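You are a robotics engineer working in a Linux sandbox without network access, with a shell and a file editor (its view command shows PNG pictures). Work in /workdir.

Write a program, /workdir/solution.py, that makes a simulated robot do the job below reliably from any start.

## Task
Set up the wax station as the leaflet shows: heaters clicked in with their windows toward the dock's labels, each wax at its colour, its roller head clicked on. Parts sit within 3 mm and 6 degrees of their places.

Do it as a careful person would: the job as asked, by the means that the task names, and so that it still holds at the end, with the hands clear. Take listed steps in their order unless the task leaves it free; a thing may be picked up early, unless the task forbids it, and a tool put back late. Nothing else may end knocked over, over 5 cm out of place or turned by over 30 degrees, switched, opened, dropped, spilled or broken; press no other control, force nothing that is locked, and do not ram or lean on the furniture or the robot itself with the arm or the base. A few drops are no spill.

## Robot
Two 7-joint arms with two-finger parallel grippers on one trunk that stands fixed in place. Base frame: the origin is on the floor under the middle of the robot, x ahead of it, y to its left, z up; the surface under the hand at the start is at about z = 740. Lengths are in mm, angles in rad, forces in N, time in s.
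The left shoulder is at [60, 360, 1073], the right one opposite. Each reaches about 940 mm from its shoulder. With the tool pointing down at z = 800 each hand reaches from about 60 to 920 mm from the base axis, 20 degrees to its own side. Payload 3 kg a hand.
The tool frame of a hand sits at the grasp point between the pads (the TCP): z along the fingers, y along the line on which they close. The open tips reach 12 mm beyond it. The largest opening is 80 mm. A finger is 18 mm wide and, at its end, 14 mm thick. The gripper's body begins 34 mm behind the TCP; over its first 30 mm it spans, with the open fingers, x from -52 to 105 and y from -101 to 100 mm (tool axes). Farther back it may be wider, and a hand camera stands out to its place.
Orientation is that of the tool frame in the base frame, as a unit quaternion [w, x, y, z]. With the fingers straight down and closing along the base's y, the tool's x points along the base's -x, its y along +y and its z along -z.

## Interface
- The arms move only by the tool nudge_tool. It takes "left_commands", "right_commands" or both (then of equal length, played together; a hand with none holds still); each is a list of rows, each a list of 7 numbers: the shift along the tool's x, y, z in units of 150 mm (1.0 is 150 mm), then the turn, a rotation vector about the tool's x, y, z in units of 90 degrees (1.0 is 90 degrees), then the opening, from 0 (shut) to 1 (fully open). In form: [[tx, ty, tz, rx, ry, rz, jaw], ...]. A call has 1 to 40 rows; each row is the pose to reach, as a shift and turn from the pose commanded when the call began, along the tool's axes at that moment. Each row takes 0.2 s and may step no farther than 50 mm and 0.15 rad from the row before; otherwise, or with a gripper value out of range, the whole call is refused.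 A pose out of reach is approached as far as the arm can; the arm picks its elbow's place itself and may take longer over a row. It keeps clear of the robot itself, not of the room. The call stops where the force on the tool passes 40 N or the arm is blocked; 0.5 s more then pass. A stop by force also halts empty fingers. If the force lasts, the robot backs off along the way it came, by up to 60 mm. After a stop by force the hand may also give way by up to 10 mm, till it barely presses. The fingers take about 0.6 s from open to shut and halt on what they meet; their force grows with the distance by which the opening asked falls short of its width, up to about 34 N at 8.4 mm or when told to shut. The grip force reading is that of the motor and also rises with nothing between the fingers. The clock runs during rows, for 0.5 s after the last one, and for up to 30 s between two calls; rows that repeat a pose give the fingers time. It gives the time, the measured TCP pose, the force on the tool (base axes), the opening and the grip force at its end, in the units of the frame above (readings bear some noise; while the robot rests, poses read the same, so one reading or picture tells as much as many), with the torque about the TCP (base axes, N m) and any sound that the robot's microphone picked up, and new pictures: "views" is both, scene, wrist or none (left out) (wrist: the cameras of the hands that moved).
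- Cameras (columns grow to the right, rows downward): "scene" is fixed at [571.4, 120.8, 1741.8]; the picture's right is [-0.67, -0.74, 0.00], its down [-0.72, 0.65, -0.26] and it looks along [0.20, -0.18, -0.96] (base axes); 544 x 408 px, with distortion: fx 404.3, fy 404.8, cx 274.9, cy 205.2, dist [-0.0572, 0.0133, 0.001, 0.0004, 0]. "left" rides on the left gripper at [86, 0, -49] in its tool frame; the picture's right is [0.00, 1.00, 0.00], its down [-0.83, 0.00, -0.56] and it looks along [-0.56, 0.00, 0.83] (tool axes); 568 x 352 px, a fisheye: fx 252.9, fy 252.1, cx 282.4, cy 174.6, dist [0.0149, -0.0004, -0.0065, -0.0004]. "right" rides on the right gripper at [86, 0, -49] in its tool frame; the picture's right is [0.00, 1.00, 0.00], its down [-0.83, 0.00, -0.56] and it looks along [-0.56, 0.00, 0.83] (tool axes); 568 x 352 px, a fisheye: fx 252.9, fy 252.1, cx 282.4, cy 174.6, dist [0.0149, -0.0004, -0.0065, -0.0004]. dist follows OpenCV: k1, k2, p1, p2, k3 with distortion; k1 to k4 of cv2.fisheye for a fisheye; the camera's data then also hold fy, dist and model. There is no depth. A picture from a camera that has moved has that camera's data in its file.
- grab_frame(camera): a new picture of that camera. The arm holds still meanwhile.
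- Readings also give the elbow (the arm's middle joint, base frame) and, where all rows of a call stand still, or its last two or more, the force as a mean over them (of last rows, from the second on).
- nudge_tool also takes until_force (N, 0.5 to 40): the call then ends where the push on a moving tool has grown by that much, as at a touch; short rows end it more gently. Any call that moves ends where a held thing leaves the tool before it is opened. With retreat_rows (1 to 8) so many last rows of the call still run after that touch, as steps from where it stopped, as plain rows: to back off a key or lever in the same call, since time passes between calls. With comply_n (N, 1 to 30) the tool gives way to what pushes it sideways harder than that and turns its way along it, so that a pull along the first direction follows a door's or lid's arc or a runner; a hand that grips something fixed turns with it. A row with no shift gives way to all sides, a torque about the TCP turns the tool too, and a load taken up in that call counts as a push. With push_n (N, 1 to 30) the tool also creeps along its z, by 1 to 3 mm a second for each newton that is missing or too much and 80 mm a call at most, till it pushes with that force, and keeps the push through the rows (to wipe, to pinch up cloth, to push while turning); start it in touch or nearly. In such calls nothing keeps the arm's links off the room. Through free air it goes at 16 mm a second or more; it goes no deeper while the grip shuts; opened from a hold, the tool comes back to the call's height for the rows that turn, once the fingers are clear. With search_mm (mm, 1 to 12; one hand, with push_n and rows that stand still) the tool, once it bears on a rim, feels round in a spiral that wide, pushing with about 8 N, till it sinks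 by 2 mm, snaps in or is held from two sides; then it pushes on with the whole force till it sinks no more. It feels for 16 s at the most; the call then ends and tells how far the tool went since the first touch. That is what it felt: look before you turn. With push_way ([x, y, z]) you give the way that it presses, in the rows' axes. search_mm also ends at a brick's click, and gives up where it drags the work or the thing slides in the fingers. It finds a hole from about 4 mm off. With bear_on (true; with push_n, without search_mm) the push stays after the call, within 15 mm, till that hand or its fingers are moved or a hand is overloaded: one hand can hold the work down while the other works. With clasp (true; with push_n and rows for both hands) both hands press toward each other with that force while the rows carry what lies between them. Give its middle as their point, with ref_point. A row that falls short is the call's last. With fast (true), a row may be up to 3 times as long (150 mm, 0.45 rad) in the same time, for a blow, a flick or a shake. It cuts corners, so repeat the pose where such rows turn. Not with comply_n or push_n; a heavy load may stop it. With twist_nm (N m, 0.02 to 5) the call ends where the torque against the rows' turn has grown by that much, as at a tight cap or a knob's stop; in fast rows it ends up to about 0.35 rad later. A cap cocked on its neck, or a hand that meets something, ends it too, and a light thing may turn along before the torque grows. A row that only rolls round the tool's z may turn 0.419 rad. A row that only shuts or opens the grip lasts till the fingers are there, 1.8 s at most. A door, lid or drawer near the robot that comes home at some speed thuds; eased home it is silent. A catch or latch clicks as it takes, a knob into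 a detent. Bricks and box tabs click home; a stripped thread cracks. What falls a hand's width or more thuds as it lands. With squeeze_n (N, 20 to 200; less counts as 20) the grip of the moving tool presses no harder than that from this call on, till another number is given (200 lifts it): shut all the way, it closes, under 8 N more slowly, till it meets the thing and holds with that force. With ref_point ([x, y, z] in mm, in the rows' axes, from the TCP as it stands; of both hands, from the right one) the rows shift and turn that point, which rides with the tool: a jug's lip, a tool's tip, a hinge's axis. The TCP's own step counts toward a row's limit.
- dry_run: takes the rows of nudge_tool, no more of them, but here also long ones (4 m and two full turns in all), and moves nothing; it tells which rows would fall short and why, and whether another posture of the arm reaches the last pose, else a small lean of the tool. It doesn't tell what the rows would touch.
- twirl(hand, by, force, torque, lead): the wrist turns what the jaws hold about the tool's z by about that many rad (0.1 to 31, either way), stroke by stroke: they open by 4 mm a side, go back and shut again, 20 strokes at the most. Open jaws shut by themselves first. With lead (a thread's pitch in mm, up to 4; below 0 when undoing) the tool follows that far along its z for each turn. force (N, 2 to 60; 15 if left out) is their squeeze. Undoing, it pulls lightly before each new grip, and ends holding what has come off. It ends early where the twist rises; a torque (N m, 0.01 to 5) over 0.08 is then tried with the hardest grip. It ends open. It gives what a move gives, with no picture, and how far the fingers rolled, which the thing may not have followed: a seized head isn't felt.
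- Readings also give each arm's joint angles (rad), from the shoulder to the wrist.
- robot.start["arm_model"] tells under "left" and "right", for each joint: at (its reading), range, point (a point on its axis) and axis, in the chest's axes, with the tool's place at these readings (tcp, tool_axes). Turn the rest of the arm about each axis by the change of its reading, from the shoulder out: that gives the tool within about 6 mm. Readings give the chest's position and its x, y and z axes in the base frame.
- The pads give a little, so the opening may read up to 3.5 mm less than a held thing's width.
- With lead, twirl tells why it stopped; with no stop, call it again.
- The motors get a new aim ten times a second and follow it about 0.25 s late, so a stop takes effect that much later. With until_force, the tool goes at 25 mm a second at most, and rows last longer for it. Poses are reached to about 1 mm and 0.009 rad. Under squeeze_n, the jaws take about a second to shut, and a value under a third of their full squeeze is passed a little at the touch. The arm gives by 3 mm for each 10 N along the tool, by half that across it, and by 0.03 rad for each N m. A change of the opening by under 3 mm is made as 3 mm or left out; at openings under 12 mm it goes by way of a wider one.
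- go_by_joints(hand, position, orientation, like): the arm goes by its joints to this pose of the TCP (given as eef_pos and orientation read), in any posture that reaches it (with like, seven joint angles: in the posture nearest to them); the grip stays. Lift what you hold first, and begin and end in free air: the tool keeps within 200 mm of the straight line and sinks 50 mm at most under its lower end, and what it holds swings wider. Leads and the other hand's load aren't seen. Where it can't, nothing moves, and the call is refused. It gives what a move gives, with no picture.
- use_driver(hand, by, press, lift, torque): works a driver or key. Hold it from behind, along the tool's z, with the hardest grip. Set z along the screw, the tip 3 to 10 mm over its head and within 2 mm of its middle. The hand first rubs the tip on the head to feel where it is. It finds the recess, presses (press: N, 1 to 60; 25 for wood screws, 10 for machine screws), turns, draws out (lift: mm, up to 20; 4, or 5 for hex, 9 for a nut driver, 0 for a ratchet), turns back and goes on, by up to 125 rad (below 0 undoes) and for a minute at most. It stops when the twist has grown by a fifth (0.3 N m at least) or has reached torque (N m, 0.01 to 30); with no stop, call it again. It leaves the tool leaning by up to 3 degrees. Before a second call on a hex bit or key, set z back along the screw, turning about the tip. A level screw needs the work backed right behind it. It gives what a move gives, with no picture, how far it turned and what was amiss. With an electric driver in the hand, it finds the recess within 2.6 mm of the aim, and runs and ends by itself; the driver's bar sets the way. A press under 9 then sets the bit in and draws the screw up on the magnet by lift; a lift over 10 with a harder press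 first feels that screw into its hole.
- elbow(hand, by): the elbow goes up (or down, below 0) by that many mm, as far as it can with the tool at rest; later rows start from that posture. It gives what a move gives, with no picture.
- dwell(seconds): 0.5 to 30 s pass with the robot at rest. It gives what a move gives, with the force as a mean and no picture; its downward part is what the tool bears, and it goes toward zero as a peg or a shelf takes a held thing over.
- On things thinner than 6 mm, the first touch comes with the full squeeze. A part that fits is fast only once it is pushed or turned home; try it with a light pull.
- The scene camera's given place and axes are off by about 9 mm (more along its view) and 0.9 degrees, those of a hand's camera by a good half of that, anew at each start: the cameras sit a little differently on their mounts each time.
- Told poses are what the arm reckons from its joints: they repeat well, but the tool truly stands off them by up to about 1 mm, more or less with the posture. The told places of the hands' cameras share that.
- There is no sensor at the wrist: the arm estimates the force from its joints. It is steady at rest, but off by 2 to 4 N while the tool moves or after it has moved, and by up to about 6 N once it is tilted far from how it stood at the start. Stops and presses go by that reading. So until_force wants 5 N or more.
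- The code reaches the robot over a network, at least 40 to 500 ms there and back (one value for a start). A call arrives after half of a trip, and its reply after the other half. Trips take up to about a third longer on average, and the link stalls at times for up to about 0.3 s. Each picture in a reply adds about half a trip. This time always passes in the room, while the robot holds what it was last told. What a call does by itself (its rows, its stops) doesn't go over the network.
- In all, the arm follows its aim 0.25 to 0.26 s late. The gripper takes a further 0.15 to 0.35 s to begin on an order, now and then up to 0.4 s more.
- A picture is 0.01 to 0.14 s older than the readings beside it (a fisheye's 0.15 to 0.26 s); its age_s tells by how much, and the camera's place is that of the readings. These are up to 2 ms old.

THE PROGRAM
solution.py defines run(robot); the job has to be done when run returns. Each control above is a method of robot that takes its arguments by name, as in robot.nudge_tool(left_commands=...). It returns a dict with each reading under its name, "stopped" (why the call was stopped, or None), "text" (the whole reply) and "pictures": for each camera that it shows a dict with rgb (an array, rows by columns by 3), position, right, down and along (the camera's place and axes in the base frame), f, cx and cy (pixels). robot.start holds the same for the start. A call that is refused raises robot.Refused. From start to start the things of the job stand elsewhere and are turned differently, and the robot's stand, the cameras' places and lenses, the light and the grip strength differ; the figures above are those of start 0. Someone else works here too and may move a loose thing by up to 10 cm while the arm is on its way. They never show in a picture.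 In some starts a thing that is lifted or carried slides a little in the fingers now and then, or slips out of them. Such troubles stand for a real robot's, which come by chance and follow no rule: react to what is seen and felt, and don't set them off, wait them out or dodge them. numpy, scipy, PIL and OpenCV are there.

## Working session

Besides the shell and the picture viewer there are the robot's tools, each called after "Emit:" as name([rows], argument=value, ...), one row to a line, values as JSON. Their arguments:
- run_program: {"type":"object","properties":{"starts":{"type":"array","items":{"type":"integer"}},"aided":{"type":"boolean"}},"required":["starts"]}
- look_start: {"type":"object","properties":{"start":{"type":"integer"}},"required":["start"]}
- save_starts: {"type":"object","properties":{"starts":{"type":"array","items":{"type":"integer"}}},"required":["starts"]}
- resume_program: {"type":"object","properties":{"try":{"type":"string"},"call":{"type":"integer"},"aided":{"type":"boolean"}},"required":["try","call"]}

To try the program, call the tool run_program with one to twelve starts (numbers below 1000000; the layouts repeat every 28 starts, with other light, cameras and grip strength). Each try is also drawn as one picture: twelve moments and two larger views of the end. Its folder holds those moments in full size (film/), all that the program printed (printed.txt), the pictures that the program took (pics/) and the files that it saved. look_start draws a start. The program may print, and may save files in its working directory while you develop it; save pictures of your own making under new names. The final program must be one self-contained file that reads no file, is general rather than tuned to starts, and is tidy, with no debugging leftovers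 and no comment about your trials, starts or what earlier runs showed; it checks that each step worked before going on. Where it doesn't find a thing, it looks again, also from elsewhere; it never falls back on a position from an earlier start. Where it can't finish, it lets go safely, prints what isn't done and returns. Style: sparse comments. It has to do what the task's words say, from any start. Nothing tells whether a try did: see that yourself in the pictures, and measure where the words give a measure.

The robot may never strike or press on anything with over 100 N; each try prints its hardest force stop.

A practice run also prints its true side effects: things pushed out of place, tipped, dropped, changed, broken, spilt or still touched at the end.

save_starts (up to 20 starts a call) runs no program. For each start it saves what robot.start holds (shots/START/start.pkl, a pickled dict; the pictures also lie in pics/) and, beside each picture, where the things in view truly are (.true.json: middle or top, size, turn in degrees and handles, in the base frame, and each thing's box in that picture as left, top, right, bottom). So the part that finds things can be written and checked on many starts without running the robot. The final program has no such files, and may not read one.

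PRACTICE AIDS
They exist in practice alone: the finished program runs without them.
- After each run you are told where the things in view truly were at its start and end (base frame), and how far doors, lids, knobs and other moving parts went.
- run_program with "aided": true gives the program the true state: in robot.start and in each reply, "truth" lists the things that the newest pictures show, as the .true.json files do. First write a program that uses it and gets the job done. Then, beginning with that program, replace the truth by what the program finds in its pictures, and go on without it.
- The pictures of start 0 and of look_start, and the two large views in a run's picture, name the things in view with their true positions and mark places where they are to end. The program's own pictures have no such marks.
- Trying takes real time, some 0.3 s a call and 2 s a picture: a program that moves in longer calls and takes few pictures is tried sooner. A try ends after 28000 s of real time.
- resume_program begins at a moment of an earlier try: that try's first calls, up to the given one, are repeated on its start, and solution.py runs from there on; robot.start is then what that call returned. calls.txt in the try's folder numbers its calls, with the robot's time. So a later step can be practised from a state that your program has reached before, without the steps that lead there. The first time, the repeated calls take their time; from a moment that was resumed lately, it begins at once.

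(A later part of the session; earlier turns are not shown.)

Emit:
run_program(starts=[319,323,311,312,315,329,332,334])

```text
start 319: the program ran to its end; ended at 842 s after 518 calls; force stops 0; side effects: none; picture: runs/021_start319/film.png
truly, at the start (base frame, mm): wax heater dock middle [848.0, -45.0, 766.0], turned -89.0 degrees; honey wax cartridge middle [726.0, -410.0, 798.0], turned -36.0 degrees; clear roller cover middle [727.0, 63.0, 772.0], turned -85.0 degrees; rose wax cartridge middle [851.0, -307.0, 806.0], turned -85.0 degrees; clear roller cover middle [728.0, -52.0, 772.0], turned 148.0 degrees; aloe wax cartridge middle [657.0, -458.0, 765.0], turned 93.0 degrees; clear roller cover middle [729.0, -137.0, 772.0], turned -82.0 degrees; after wax oil bottle middle [665.0, -207.0, 804.0], turned -89.0 degrees; roll-on heater middle [665.0, 208.0, 798.0], turned -81.0 degrees; yellow roller head middle [647.0, -7.0, 762.0], turned -84.0 degrees; roll-on heater middle [755.0, 197.0, 798.0], turned -94.0 degrees; pink roller head middle [648.0, -97.0, 762.0], turned -97.0 degrees; roll-on heater middle [845.0, 210.0, 798.0], turned -86.0 degrees; green roller head middle [646.0, 83.0, 762.0], turned -89.0 degrees; wax station board middle [763.0, -46.0, 744.0], turned -89.0 degrees
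truly, at the end (base frame, mm): wax heater dock middle [848.0, -45.0, 766.0], turned -89.0 degrees; honey wax cartridge middle [851.0, 60.0, 832.0], turned 92.0 degrees; clear roller cover middle [851.0, 61.0, 890.0], turned -88.0 degrees; rose wax cartridge middle [852.0, -15.0, 832.0], turned -89.0 degrees; clear roller cover middle [853.0, -14.0, 890.0], turned 91.0 degrees; aloe wax cartridge middle [987.0, -89.0, 771.0], turned -89.0 degrees; clear roller cover middle [729.0, -137.0, 772.0], turned -82.0 degrees; after wax oil bottle middle [853.0, -161.0, 822.0], turned -89.0 degrees; roll-on heater middle [853.0, -90.0, 816.0], turned -89.0 degrees; yellow roller head middle [851.0, 60.0, 896.0], turned -89.0 degrees; roll-on heater middle [851.0, 60.0, 816.0], turned -89.0 degrees; pink roller head middle [852.0, -15.0, 896.0], turned -88.0 degrees; roll-on heater middle [852.0, -15.0, 816.0], turned -89.0 degrees; green roller head middle [852.0, -89.0, 788.0], turned -88.0 degrees; scrap tray middle [885.0, -475.0, 752.0], turned -90.0 degrees
SETBACK the green roller head isn't in its seat
SETBACK outside a move no way was found to bring a head to its seat
SETBACK outside a move no way was found to bring a head to its seat
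SETBACK outside a move no way was found to bring a head to its seat
Not done: the head at the green label isn't in place.
Not done: the cover at the green label isn't in place.

start 323: the program ran to its end; ended at 687 s after 401 calls; force stops 0; side effects: none; picture: runs/021_start323/film.png
truly, at the start (base frame, mm): wax heater dock middle [847.0, 29.0, 766.0], turned -90.0 degrees; honey wax cartridge middle [705.0, -384.0, 752.0], turned -36.0 degrees; clear roller cover middle [727.0, 139.0, 772.0], turned -86.0 degrees; rose wax cartridge middle [848.0, -233.0, 806.0], turned -86.0 degrees; clear roller cover middle [739.0, 43.0, 772.0], turned 9.0 degrees; aloe wax cartridge middle [614.0, -365.0, 752.0], turned 163.0 degrees; clear roller cover middle [728.0, -22.0, 772.0], turned -141.0 degrees; after wax oil bottle middle [663.0, -131.0, 804.0], turned -90.0 degrees; roll-on heater middle [667.0, 284.0, 798.0], turned -82.0 degrees; yellow roller head middle [647.0, 69.0, 762.0], turned -85.0 degrees; roll-on heater middle [757.0, 272.0, 798.0], turned -95.0 degrees; pink roller head middle [647.0, -21.0, 762.0], turned -98.0 degrees; roll-on heater middle [847.0, 284.0, 798.0], turned -87.0 degrees; green roller head middle [647.0, 159.0, 762.0], turned -90.0 degrees; wax station board middle [762.0, 29.0, 744.0], turned -90.0 degrees
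truly, at the end (base frame, mm): wax heater dock middle [848.0, 29.0, 766.0], turned -90.0 degrees; honey wax cartridge middle [705.0, -384.0, 752.0], turned -36.0 degrees; clear roller cover middle [852.0, 59.0, 890.0], turned -90.0 degrees; rose wax cartridge middle [852.0, 59.0, 832.0], turned -90.0 degrees; clear roller cover middle [739.0, 43.0, 772.0], turned 9.0 degrees; aloe wax cartridge middle [852.0, -16.0, 832.0], turned -90.0 degrees; clear roller cover middle [852.0, -17.0, 890.0], turned -90.0 degrees; after wax oil bottle middle [852.0, -87.0, 822.0], turned -88.0 degrees; roll-on heater middle [853.0, -16.0, 816.0], turned -90.0 degrees; yellow roller head middle [647.0, 69.0, 762.0], turned -85.0 degrees; roll-on heater middle [852.0, 134.0, 816.0], turned -90.0 degrees; pink roller head middle [852.0, 59.0, 896.0], turned -90.0 degrees; roll-on heater middle [853.0, 59.0, 816.0], turned -90.0 degrees; green roller head middle [852.0, -16.0, 896.0], turned -90.0 degrees; scrap tray middle [885.0, -375.0, 752.0], turned -90.0 degrees
SETBACK outside a move no way was found to bring a wax to its seat
SETBACK outside a move no way was found to bring a wax to its seat
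SETBACK outside a move no way was found to bring a wax to its seat
SETBACK outside a move no way was found to bring a wax to its seat
SETBACK the right arm fell short by 54 mm
Not done: the wax at the yellow label isn't in place.
Not done: the head at the yellow label isn't in place.
Not done: the cover at the yellow label isn't in place.

start 311: the program ran to its end; ended at 930 s after 481 calls; force stops 0; side effects: none; picture: runs/021_start311/film.png
truly, at the start (base frame, mm): wax heater dock middle [853.0, 18.0, 766.0], turned -92.0 degrees; honey wax cartridge middle [775.0, -288.0, 806.0], turned -102.0 degrees; clear roller cover middle [736.0, 131.0, 772.0], turned -88.0 degrees; rose wax cartridge middle [846.0, -244.0, 806.0], turned -88.0 degrees; clear roller cover middle [756.0, 57.0, 772.0], turned 118.0 degrees; aloe wax cartridge middle [616.0, -368.0, 752.0], turned -29.0 degrees; clear roller cover middle [739.0, -41.0, 772.0], turned -179.0 degrees; after wax oil bottle middle [664.0, -137.0, 804.0], turned -92.0 degrees; roll-on heater middle [680.0, 277.0, 798.0], turned -84.0 degrees; yellow roller head middle [654.0, 63.0, 762.0], turned -87.0 degrees; roll-on heater middle [770.0, 263.0, 798.0], turned -97.0 degrees; pink roller head middle [652.0, -27.0, 762.0], turned -100.0 degrees; roll-on heater middle [860.0, 272.0, 798.0], turned -89.0 degrees; green roller head middle [657.0, 153.0, 762.0], turned -92.0 degrees; wax station board middle [768.0, 20.0, 744.0], turned -92.0 degrees
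truly, at the end (base frame, mm): wax heater dock middle [853.0, 18.0, 766.0], turned -92.0 degrees; honey wax cartridge middle [861.0, 122.0, 832.0], turned -92.0 degrees; clear roller cover middle [857.0, -28.0, 890.0], turned -90.0 degrees; rose wax cartridge middle [859.0, 47.0, 832.0], turned -92.0 degrees; clear roller cover middle [859.0, 48.0, 890.0], turned 88.0 degrees; aloe wax cartridge middle [857.0, -28.0, 832.0], turned 89.0 degrees; clear roller cover middle [861.0, 123.0, 890.0], turned -92.0 degrees; after wax oil bottle middle [855.0, -98.0, 822.0], turned -92.0 degrees; roll-on heater middle [857.0, -28.0, 816.0], turned -91.0 degrees; yellow roller head middle [861.0, 122.0, 896.0], turned -92.0 degrees; roll-on heater middle [861.0, 122.0, 816.0], turned -92.0 degrees; pink roller head middle [859.0, 47.0, 896.0], turned -92.0 degrees; roll-on heater middle [859.0, 47.0, 816.0], turned -91.0 degrees; green roller head middle [857.0, -28.0, 896.0], turned -91.0 degrees; scrap tray middle [885.0, -375.0, 752.0], turned -90.0 degrees
SETBACK things aren't where they were

start 312: the program ran to its end; ended at 721 s after 446 calls; force stops 0; side effects: none; picture: runs/021_start312/film.png
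truly, at the start (base frame, mm): wax heater dock middle [855.0, 20.0, 766.0], turned -90.0 degrees; honey wax cartridge middle [722.0, -375.0, 752.0], turned 143.0 degrees; clear roller cover middle [735.0, 130.0, 772.0], turned -86.0 degrees; rose wax cartridge middle [855.0, -242.0, 806.0], turned -86.0 degrees; clear roller cover middle [720.0, 44.0, 772.0], turned 131.0 degrees; aloe wax cartridge middle [697.0, -273.0, 806.0], turned -150.0 degrees; clear roller cover middle [751.0, -42.0, 772.0], turned 83.0 degrees; after wax oil bottle middle [670.0, -140.0, 804.0], turned -90.0 degrees; roll-on heater middle [675.0, 275.0, 798.0], turned -82.0 degrees; yellow roller head middle [655.0, 60.0, 762.0], turned -85.0 degrees; roll-on heater middle [765.0, 263.0, 798.0], turned -95.0 degrees; pink roller head middle [655.0, -30.0, 762.0], turned -98.0 degrees; roll-on heater middle [855.0, 275.0, 798.0], turned -87.0 degrees; green roller head middle [655.0, 150.0, 762.0], turned -90.0 degrees; scrap tray middle [885.0, -375.0, 752.0], turned -90.0 degrees; wax station board middle [770.0, 20.0, 744.0], turned -90.0 degrees
truly, at the end (base frame, mm): wax heater dock middle [855.0, 20.0, 766.0], turned -90.0 degrees; honey wax cartridge middle [722.0, -375.0, 752.0], turned 143.0 degrees; clear roller cover middle [859.0, -25.0, 890.0], turned -90.0 degrees; rose wax cartridge middle [961.0, 143.0, 765.0], turned 93.0 degrees; clear roller cover middle [720.0, 44.0, 772.0], turned 131.0 degrees; aloe wax cartridge middle [860.0, -25.0, 832.0], turned -90.0 degrees; clear roller cover middle [751.0, -42.0, 772.0], turned 83.0 degrees; after wax oil bottle middle [859.0, -95.0, 822.0], turned -89.0 degrees; roll-on heater middle [860.0, -25.0, 816.0], turned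 -90.0 degrees; yellow roller head middle [655.0, 60.0, 762.0], turned -85.0 degrees; roll-on heater middle [860.0, 125.0, 816.0], turned -90.0 degrees; pink roller head middle [861.0, 50.0, 788.0], turned -91.0 degrees; roll-on heater middle [860.0, 50.0, 816.0], turned -90.0 degrees; green roller head middle [860.0, -25.0, 896.0], turned -90.0 degrees; scrap tray middle [885.0, -375.0, 752.0], turned -90.0 degrees
SETBACK outside a move no way was found to bring a wax to its seat
SETBACK outside a move no way was found to bring a wax to its seat
SETBACK outside a move no way was found to bring a wax to its seat
SETBACK the pink roller head isn't in its seat
SETBACK outside a move no way was found to bring a head to its seat
SETBACK outside a move no way was found to bring a head to its seat
SETBACK outside a move no way was found to bring a head to its seat
Not done: the wax at the yellow label isn't in place.
Not done: the head at the yellow label isn't in place.
Not done: the head at the pink label isn't in place.
Not done: the cover at the yellow label isn't in place.
Not done: the cover at the pink label isn't in place.

start 315: the program ran to its end; ended at 1127 s after 656 calls; force stops 1, the hardest at 40 N; side effects: none; picture: runs/021_start315/film.png
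truly, at the start (base frame, mm): wax heater dock middle [855.0, 20.0, 766.0], turned -90.0 degrees; honey wax cartridge middle [717.0, -233.0, 806.0], turned 57.0 degrees; clear roller cover middle [735.0, 130.0, 772.0], turned -86.0 degrees; rose wax cartridge middle [855.0, -242.0, 806.0], turned -86.0 degrees; clear roller cover middle [718.0, 7.0, 772.0], turned 13.0 degrees; aloe wax cartridge middle [660.0, -367.0, 752.0], turned -28.0 degrees; clear roller cover middle [740.0, -78.0, 772.0], turned 2.0 degrees; after wax oil bottle middle [670.0, -140.0, 804.0], turned -90.0 degrees; roll-on heater middle [675.0, 275.0, 798.0], turned -82.0 degrees; yellow roller head middle [655.0, 60.0, 762.0], turned -85.0 degrees; roll-on heater middle [765.0, 263.0, 798.0], turned -95.0 degrees; pink roller head middle [655.0, -30.0, 762.0], turned -98.0 degrees; roll-on heater middle [855.0, 275.0, 798.0], turned -87.0 degrees; green roller head middle [655.0, 150.0, 762.0], turned -90.0 degrees
truly, at the end (base frame, mm): wax heater dock middle [855.0, 20.0, 766.0], turned -90.0 degrees; honey wax cartridge middle [860.0, 125.0, 832.0], turned 91.0 degrees; clear roller cover middle [936.0, 173.0, 763.0], turned -180.0 degrees; rose wax cartridge middle [860.0, 50.0, 832.0], turned -90.0 degrees; clear roller cover middle [860.0, 50.0, 890.0], turned 90.0 degrees; aloe wax cartridge middle [860.0, -25.0, 832.0], turned 91.0 degrees; clear roller cover middle [860.0, -25.0, 890.0], turned 90.0 degrees; after wax oil bottle middle [860.0, -95.0, 822.0], turned -90.0 degrees; roll-on heater middle [860.0, -25.0, 816.0], turned -90.0 degrees; yellow roller head middle [860.0, 125.0, 896.0], turned -89.0 degrees; roll-on heater middle [860.0, 125.0, 816.0], turned -90.0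 degrees; pink roller head middle [860.0, 50.0, 896.0], turned -90.0 degrees; roll-on heater middle [860.0, 50.0, 816.0], turned -90.0 degrees; green roller head middle [860.0, -25.0, 896.0], turned -90.0 degrees; scrap tray middle [885.0, -375.0, 752.0], turned -90.0 degrees
SETBACK the rose wax didn't go in
SETBACK things aren't where they were
SETBACK the rose wax didn't go in
SETBACK things aren't where they were
SETBACK there is no room to put the aloe wax down
SETBACK the right arm fell short by 108 mm

start 329: the program ran to its end; ended at 831 s after 433 calls; force stops 0; side effects: none; picture: runs/021_start329/film.png
truly, at the start (base frame, mm): wax heater dock middle [855.0, 20.0, 766.0], turned -90.0 degrees; honey wax cartridge middle [632.0, -379.0, 752.0], turned -50.0 degrees; clear roller cover middle [735.0, 130.0, 772.0], turned -86.0 degrees; rose wax cartridge middle [855.0, -242.0, 806.0], turned -86.0 degrees; clear roller cover middle [764.0, 33.0, 772.0], turned 105.0 degrees; aloe wax cartridge middle [675.0, -230.0, 806.0], turned -81.0 degrees; clear roller cover middle [735.0, -70.0, 772.0], turned -83.0 degrees; after wax oil bottle middle [670.0, -140.0, 804.0], turned -90.0 degrees; roll-on heater middle [675.0, 275.0, 798.0], turned -82.0 degrees; yellow roller head middle [655.0, 60.0, 762.0], turned -85.0 degrees; roll-on heater middle [765.0, 263.0, 798.0], turned -95.0 degrees; pink roller head middle [655.0, -30.0, 762.0], turned -98.0 degrees; roll-on heater middle [855.0, 275.0, 798.0], turned -87.0 degrees; green roller head middle [655.0, 150.0, 762.0], turned -90.0 degrees; wax station board middle [770.0, 20.0, 744.0], turned -90.0 degrees
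truly, at the end (base frame, mm): wax heater dock middle [855.0, 20.0, 766.0], turned -90.0 degrees; honey wax cartridge middle [860.0, 125.0, 832.0], turned 90.0 degrees; clear roller cover middle [860.0, 126.0, 890.0], turned -90.0 degrees; rose wax cartridge middle [860.0, 50.0, 832.0], turned -90.0 degrees; clear roller cover middle [859.0, 50.0, 890.0], turned 90.0 degrees; aloe wax cartridge middle [860.0, -25.0, 832.0], turned -90.0 degrees; clear roller cover middle [771.0, -62.0, 763.0], turned -100.0 degrees; after wax oil bottle middle [860.0, -95.0, 822.0], turned -90.0 degrees; roll-on heater middle [860.0, -25.0, 816.0], turned -90.0 degrees; yellow roller head middle [860.0, 125.0, 896.0], turned -91.0 degrees; roll-on heater middle [860.0, 125.0, 816.0], turned -90.0 degrees; pink roller head middle [860.0, 50.0, 896.0], turned -91.0 degrees; roll-on heater middle [860.0, 50.0, 816.0], turned -90.0 degrees; green roller head middle [860.0, -25.0, 896.0], turned -91.0 degrees; scrap tray middle [885.0, -375.0, 752.0], turned -90.0 degrees
SETBACK the cover slipped out
SETBACK outside a move no way was found to bring a cover to its seat
SETBACK outside a move no way was found to bring a cover to its seat
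SETBACK outside a move no way was found to bring a cover to its seat
Not done: the cover at the green label isn't in place.

start 332: the program ran to its end; ended at 1044 s after 554 calls; force stops 0; side effects: none; picture: runs/021_start332/film.png
truly, at the start (base frame, mm): wax heater dock middle [854.0, -17.0, 766.0], turned -91.0 degrees; honey wax cartridge middle [777.0, -285.0, 806.0], turned -59.0 degrees; clear roller cover middle [736.0, 94.0, 772.0], turned -87.0 degrees; rose wax cartridge middle [850.0, -279.0, 806.0], turned -87.0 degrees; clear roller cover middle [734.0, -6.0, 772.0], turned -94.0 degrees; aloe wax cartridge middle [642.0, -412.0, 752.0], turned 151.0 degrees; clear roller cover middle [748.0, -81.0, 772.0], turned -173.0 degrees; after wax oil bottle middle [666.0, -175.0, 804.0], turned -91.0 degrees; roll-on heater middle [678.0, 240.0, 798.0], turned -83.0 degrees; yellow roller head middle [655.0, 26.0, 762.0], turned -86.0 degrees; roll-on heater middle [768.0, 227.0, 798.0], turned -96.0 degrees; pink roller head middle [653.0, -64.0, 762.0], turned -99.0 degrees; roll-on heater middle [858.0, 238.0, 798.0], turned -88.0 degrees; green roller head middle [656.0, 116.0, 762.0], turned -91.0 degrees
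truly, at the end (base frame, mm): wax heater dock middle [854.0, -17.0, 766.0], turned -91.0 degrees; honey wax cartridge middle [983.0, 87.0, 787.0], turned -94.0 degrees; clear roller cover middle [859.0, 13.0, 890.0], turned -91.0 degrees; rose wax cartridge middle [859.0, 12.0, 832.0], turned -90.0 degrees; clear roller cover middle [858.0, -62.0, 890.0], turned -91.0 degrees; aloe wax cartridge middle [858.0, -62.0, 832.0], turned -91.0 degrees; clear roller cover middle [748.0, -81.0, 772.0], turned -173.0 degrees; after wax oil bottle middle [856.0, -132.0, 822.0], turned -91.0 degrees; roll-on heater middle [858.0, -62.0, 816.0], turned -91.0 degrees; yellow roller head middle [860.0, 89.0, 788.0], turned -89.0 degrees; roll-on heater middle [860.0, 88.0, 816.0], turned -91.0 degrees; pink roller head middle [859.0, 12.0, 896.0], turned -91.0 degrees; roll-on heater middle [859.0, 13.0, 816.0], turned -90.0 degrees; green roller head middle [858.0, -62.0, 896.0], turned -90.0 degrees; scrap tray middle [885.0, -425.0, 752.0], turned -90.0 degrees
SETBACK the yellow roller head isn't in its seat
SETBACK outside a move no way was found to bring a head to its seat
SETBACK outside a move no way was found to bring a head to its seat
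SETBACK outside a move no way was found to bring a head to its seat
Not done: the head at the yellow label isn't in place.
Not done: the cover at the yellow label isn't in place.

start 334: the program ran to its end; ended at 1288 s after 634 calls; force stops 0; side effects: wx head0 on the floor; picture: runs/021_start334/film.png
truly, at the start (base frame, mm): wax heater dock middle [853.0, 16.0, 766.0], turned -90.0 degrees; honey wax cartridge middle [763.0, -234.0, 806.0], turned -96.0 degrees; clear roller cover middle [733.0, 126.0, 772.0], turned -86.0 degrees; rose wax cartridge middle [853.0, -246.0, 806.0], turned -86.0 degrees; clear roller cover middle [733.0, 26.0, 772.0], turned -93.0 degrees; aloe wax cartridge middle [654.0, -296.0, 806.0], turned -141.0 degrees; clear roller cover middle [757.0, -75.0, 772.0], turned 7.0 degrees; after wax oil bottle middle [668.0, -144.0, 804.0], turned -90.0 degrees; roll-on heater middle [673.0, 271.0, 798.0], turned -82.0 degrees; yellow roller head middle [653.0, 56.0, 762.0], turned -85.0 degrees; roll-on heater middle [763.0, 259.0, 798.0], turned -95.0 degrees; pink roller head middle [653.0, -34.0, 762.0], turned -98.0 degrees; roll-on heater middle [853.0, 271.0, 798.0], turned -87.0 degrees; green roller head middle [653.0, 146.0, 762.0], turned -90.0 degrees; wax station board middle [768.0, 16.0, 744.0], turned -90.0 degrees
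truly, at the end (base frame, mm): wax heater dock middle [853.0, 16.0, 766.0], turned -90.0 degrees; honey wax cartridge middle [858.0, 121.0, 832.0], turned -91.0 degrees; clear roller cover middle [858.0, 46.0, 890.0], turned -90.0 degrees; rose wax cartridge middle [858.0, 46.0, 832.0], turned -90.0 degrees; clear roller cover middle [857.0, -28.0, 890.0], turned -89.0 degrees; aloe wax cartridge middle [857.0, -29.0, 832.0], turned -90.0 degrees; clear roller cover middle [750.0, -37.0, 763.0], turned 9.0 degrees; after wax oil bottle middle [871.0, -94.0, 801.0], turned -73.0 degrees; roll-on heater middle [858.0, -29.0, 816.0], turned -90.0 degrees; roll-on heater middle [858.0, 121.0, 816.0], turned -91.0 degrees; pink roller head middle [858.0, 46.0, 896.0], turned -90.0 degrees; roll-on heater middle [858.0, 46.0, 816.0], turned -90.0 degrees; green roller head middle [857.0, -29.0, 896.0], turned -90.0 degrees; scrap tray middle [885.0, -375.0, 752.0], turned -90.0 degrees
SETBACK the heater slipped out at [709.1 188.7 879.6]
SETBACK the heater slipped out
SETBACK the yellow roller head slipped out at [664.6  61.  915.2]
SETBACK the yellow roller head slipped out
SETBACK outside a move no way was found to bring a head to its seat
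SETBACK outside a move no way was found to bring a head to its seat
SETBACK outside a move no way was found to bring a head to its seat
SETBACK the oil bottle isn't in its seat
SETBACK outside a move no way was found to bring a bottle to its seat
SETBACK outside a move no way was found to bring a bottle to its seat
SETBACK outside a move no way was found to bring a bottle to its seat
Not done: the head at the yellow label isn't in place.
Not done: the cover at the yellow label isn't in place.
Not done: the bottle at the blue label isn't in place.
```

```bash
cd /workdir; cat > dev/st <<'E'
#!/bin/bash
# st RUN "step" [width]: the log of one step, without joint angles
/workdir/dev/lg $1 400 | sed 's/ q \[[^]]*\]//' | awk -v s="===== $2" 'index($0,s)==1{f=1;print;next} /^=====/{if(f)exit} f' | cut -c1-${3:-150}
E
chmod +x dev/st; dev/st 021_start319 "wax green" | tail -22; dev/st 021_start312 "wax pink" | grep -v '^    ' | tail -8;  dev/st 021_start332 "wax yellow" | grep -v '^    ' | tail -8
```

```text
 in hand aloe wax SLID [75. 78. 78. 48. 40. 79. 33. 83.] change [-0.1 -35.8 -3. ] [-17.7 0. 0.1] at [769.1 -91.3 927.6] yaw -89 tilt 18
 seat seen 0.86 [-0.8 -0.2 -0. ] [0. 0. 0.2]
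    r 4 {} jaw 0 -> [855.6 -89.3 988.4] off [0.6 0.3 1.2] 0.3 F [0.6 1.5 -3.8] op 49.4 403.7 
    r 1 {} jaw 0 -> [854.8 -90.5 982. ] off [-0.2 -0.9 -1.2] 0.3 F [2.7 1.7 -0.7] op 49.4 404.4 
    r 1 {} jaw 0 -> [855.4 -90.2 983.1] off [0.4 -0.6 -0.1] 0.1 F [1.6 1. -1.9] op 49.4 405.2 
    r 18 {'until_force': 8} jaw 0 -> [856.3 -89.7 940.9] off [1.3 -0.1 45.7] 0.6 F [2.1 1.9 -2.3] op 49.4 408.0 STOP11 force
 lowered: left 53.7 
    r 8 {'comply_n': 3, 'until_force': 33} jaw 0 -> [865.7 -88.7 903.4] off [9.4 1. 8.2] 1.3 F [10. 1.8 12.1] op 49.4 410.4 
    r 8 {'push_n': 3, , 'comply_n': 3} jaw 0 -> [866.5 -88.8 902.1] off [0.8 -0.1 -1.3] 1.0 F [3.5 2.1 1.7] op 49.4 412.6 
 released: left 14.9 False 
    r 3 {} jaw 54 -> [866.7 -88.8 901.7] off [0.2 0. -0.4] 0.0 F [-0.3 1.9 -0.5] op 54.3 414.6 
    r 3 {} jaw 54 -> [866. -88.2 949.6] off [-0.7 0.6 -2.1] 0.6 F [1.1 4.6 -2.2] op 54.3 415.7 
 in seat aloe wax 0.0 0.60 [0.6 0.7 2.4]
    r 1 {} jaw 54 -> [853.6 -89.7 950. ] off [0.1 -0.2 0.4] 0.3 F [2.1 2.8 -2.3] op 54.3 416.6 
    r 3 {} jaw 13 -> [853.6 -89.8 950.5] off [0. -0.1 0.5] 0.1 F [1.8 2.6 -0.7] op 12.9 418.2 
    r 11 {'until_force': 8} jaw 13 -> [853.3 -89.5 897.2] off [-0.2 0. -0.2] 0.2 F [1.3 0.9 0.3] op 12.9 421.0 
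    r 8 {'push_n': 18, , 'comply_n': 3} jaw 13 -> [853.5 -89.3 868.7] off [0.2 0.2 -28.5] 0.6 F [1.9 1.5 17. ] op 12.5 423.1 
    r 8 {'push_n': 29, , 'comply_n': 3} jaw 13 -> [853.4 -89.4 868.6] off [-0.1 -0.1 -0.1] 0.6 F [3.5 0.3 28.1] op 12.5 425.3 
    r 8 {'push_n': 3, , 'comply_n': 3} jaw 13 -> [853.3 -89.5 868.7] off [-0.1 -0.1 0.1] 0.6 F [3.2 1.8 3.1] op 12.9 427.5 
 pressed: left -36.7 False 
    r 2 {} jaw 13 -> [852.5 -90.6 895.5] off [-0.8 -1.1 -3.2] 0.5 F [1.9 3.1 -3.1] op 12.9 428.4 
    r 1 {} jaw 13 -> [853.6 -89.2 899.4] off [0.3 0.3 0.7] 0.1 F [0.7 1.4 -1.9] op 12.9 429.2 
 before grip rose wax 0.85 moved [-1.1 0.4 0. ] at [855.6 -241.5 806.8] yaw -86 tilt 0
 before grip rose wax 0.87 moved [-0. -0.4 0. ] at [855.6 -241.9 806.8] yaw -86 tilt 0
 in hand rose wax SLID [89. 81. 80. 35. 13. 75. 30. 96.] change [-0.1 -36.9 6.6] [-19.8 -0. -0.3] at [777.9 48.7 936.6] yaw -90 tilt 20
 seat seen 0.88 [-1.8 -0.9 -0. ] [0. -0. 0.1]
 lowered: left 50.4 
 released: left 17.7 False 
 in seat rose wax 0.0 0.87 [0.3 -0.6 1.5]
 pressed: left -36.0 False 
 before grip honey wax 0.88 moved [-0.3 -0.8 0. ] at [628.9 -275.2 806.5] yaw -112 tilt 0
 before grip honey wax 0.89 moved [0. 0.2 0. ] at [628.9 -275. 806.5] yaw -111 tilt 0
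 in hand honey wax SLID [76. 72. 72. 35. 29. 71. 27. 78.] change [0.2 -36.1 1. ] [-18.4 -0. 0.2] at [778.7 87.4 931. ] yaw -91 tilt 18
 seat seen 0.82 [-0.3 -0.3 -0. ] [0. 0. 0.3]
 lowered: left 41.4 
 released: left 16.8 False 
 in seat honey wax 0.0 0.73 [-0.1 -0.4 -6. ]
 pressed: left -36.1 False 
```

```bash
cd /workdir; ls; wc -l dev/src/*.py; ls runs | tail -30
```

```text
__pycache__
dev
pics
runs
shots
solution.py
start0
view
  224 dev/src/10_geom.py
  301 dev/src/20_vision.py
  235 dev/src/30_find.py
  181 dev/src/40_arm.py
  204 dev/src/50_plan.py
  489 dev/src/60_job.py
 1634 total
008_start21
008_start7
009_start101
009_start135
009_start222
009_start31
009_start52
009_start67
010_start26
011_start26
012_start1
013_start1
014_start1
015_start1
016_start1
017_start1
018_start1
019_start1
020_start280
020_start282
020_start285
020_start291
021_start311
021_start312
021_start315
021_start319
021_start323
021_start329
021_start332
021_start334
```

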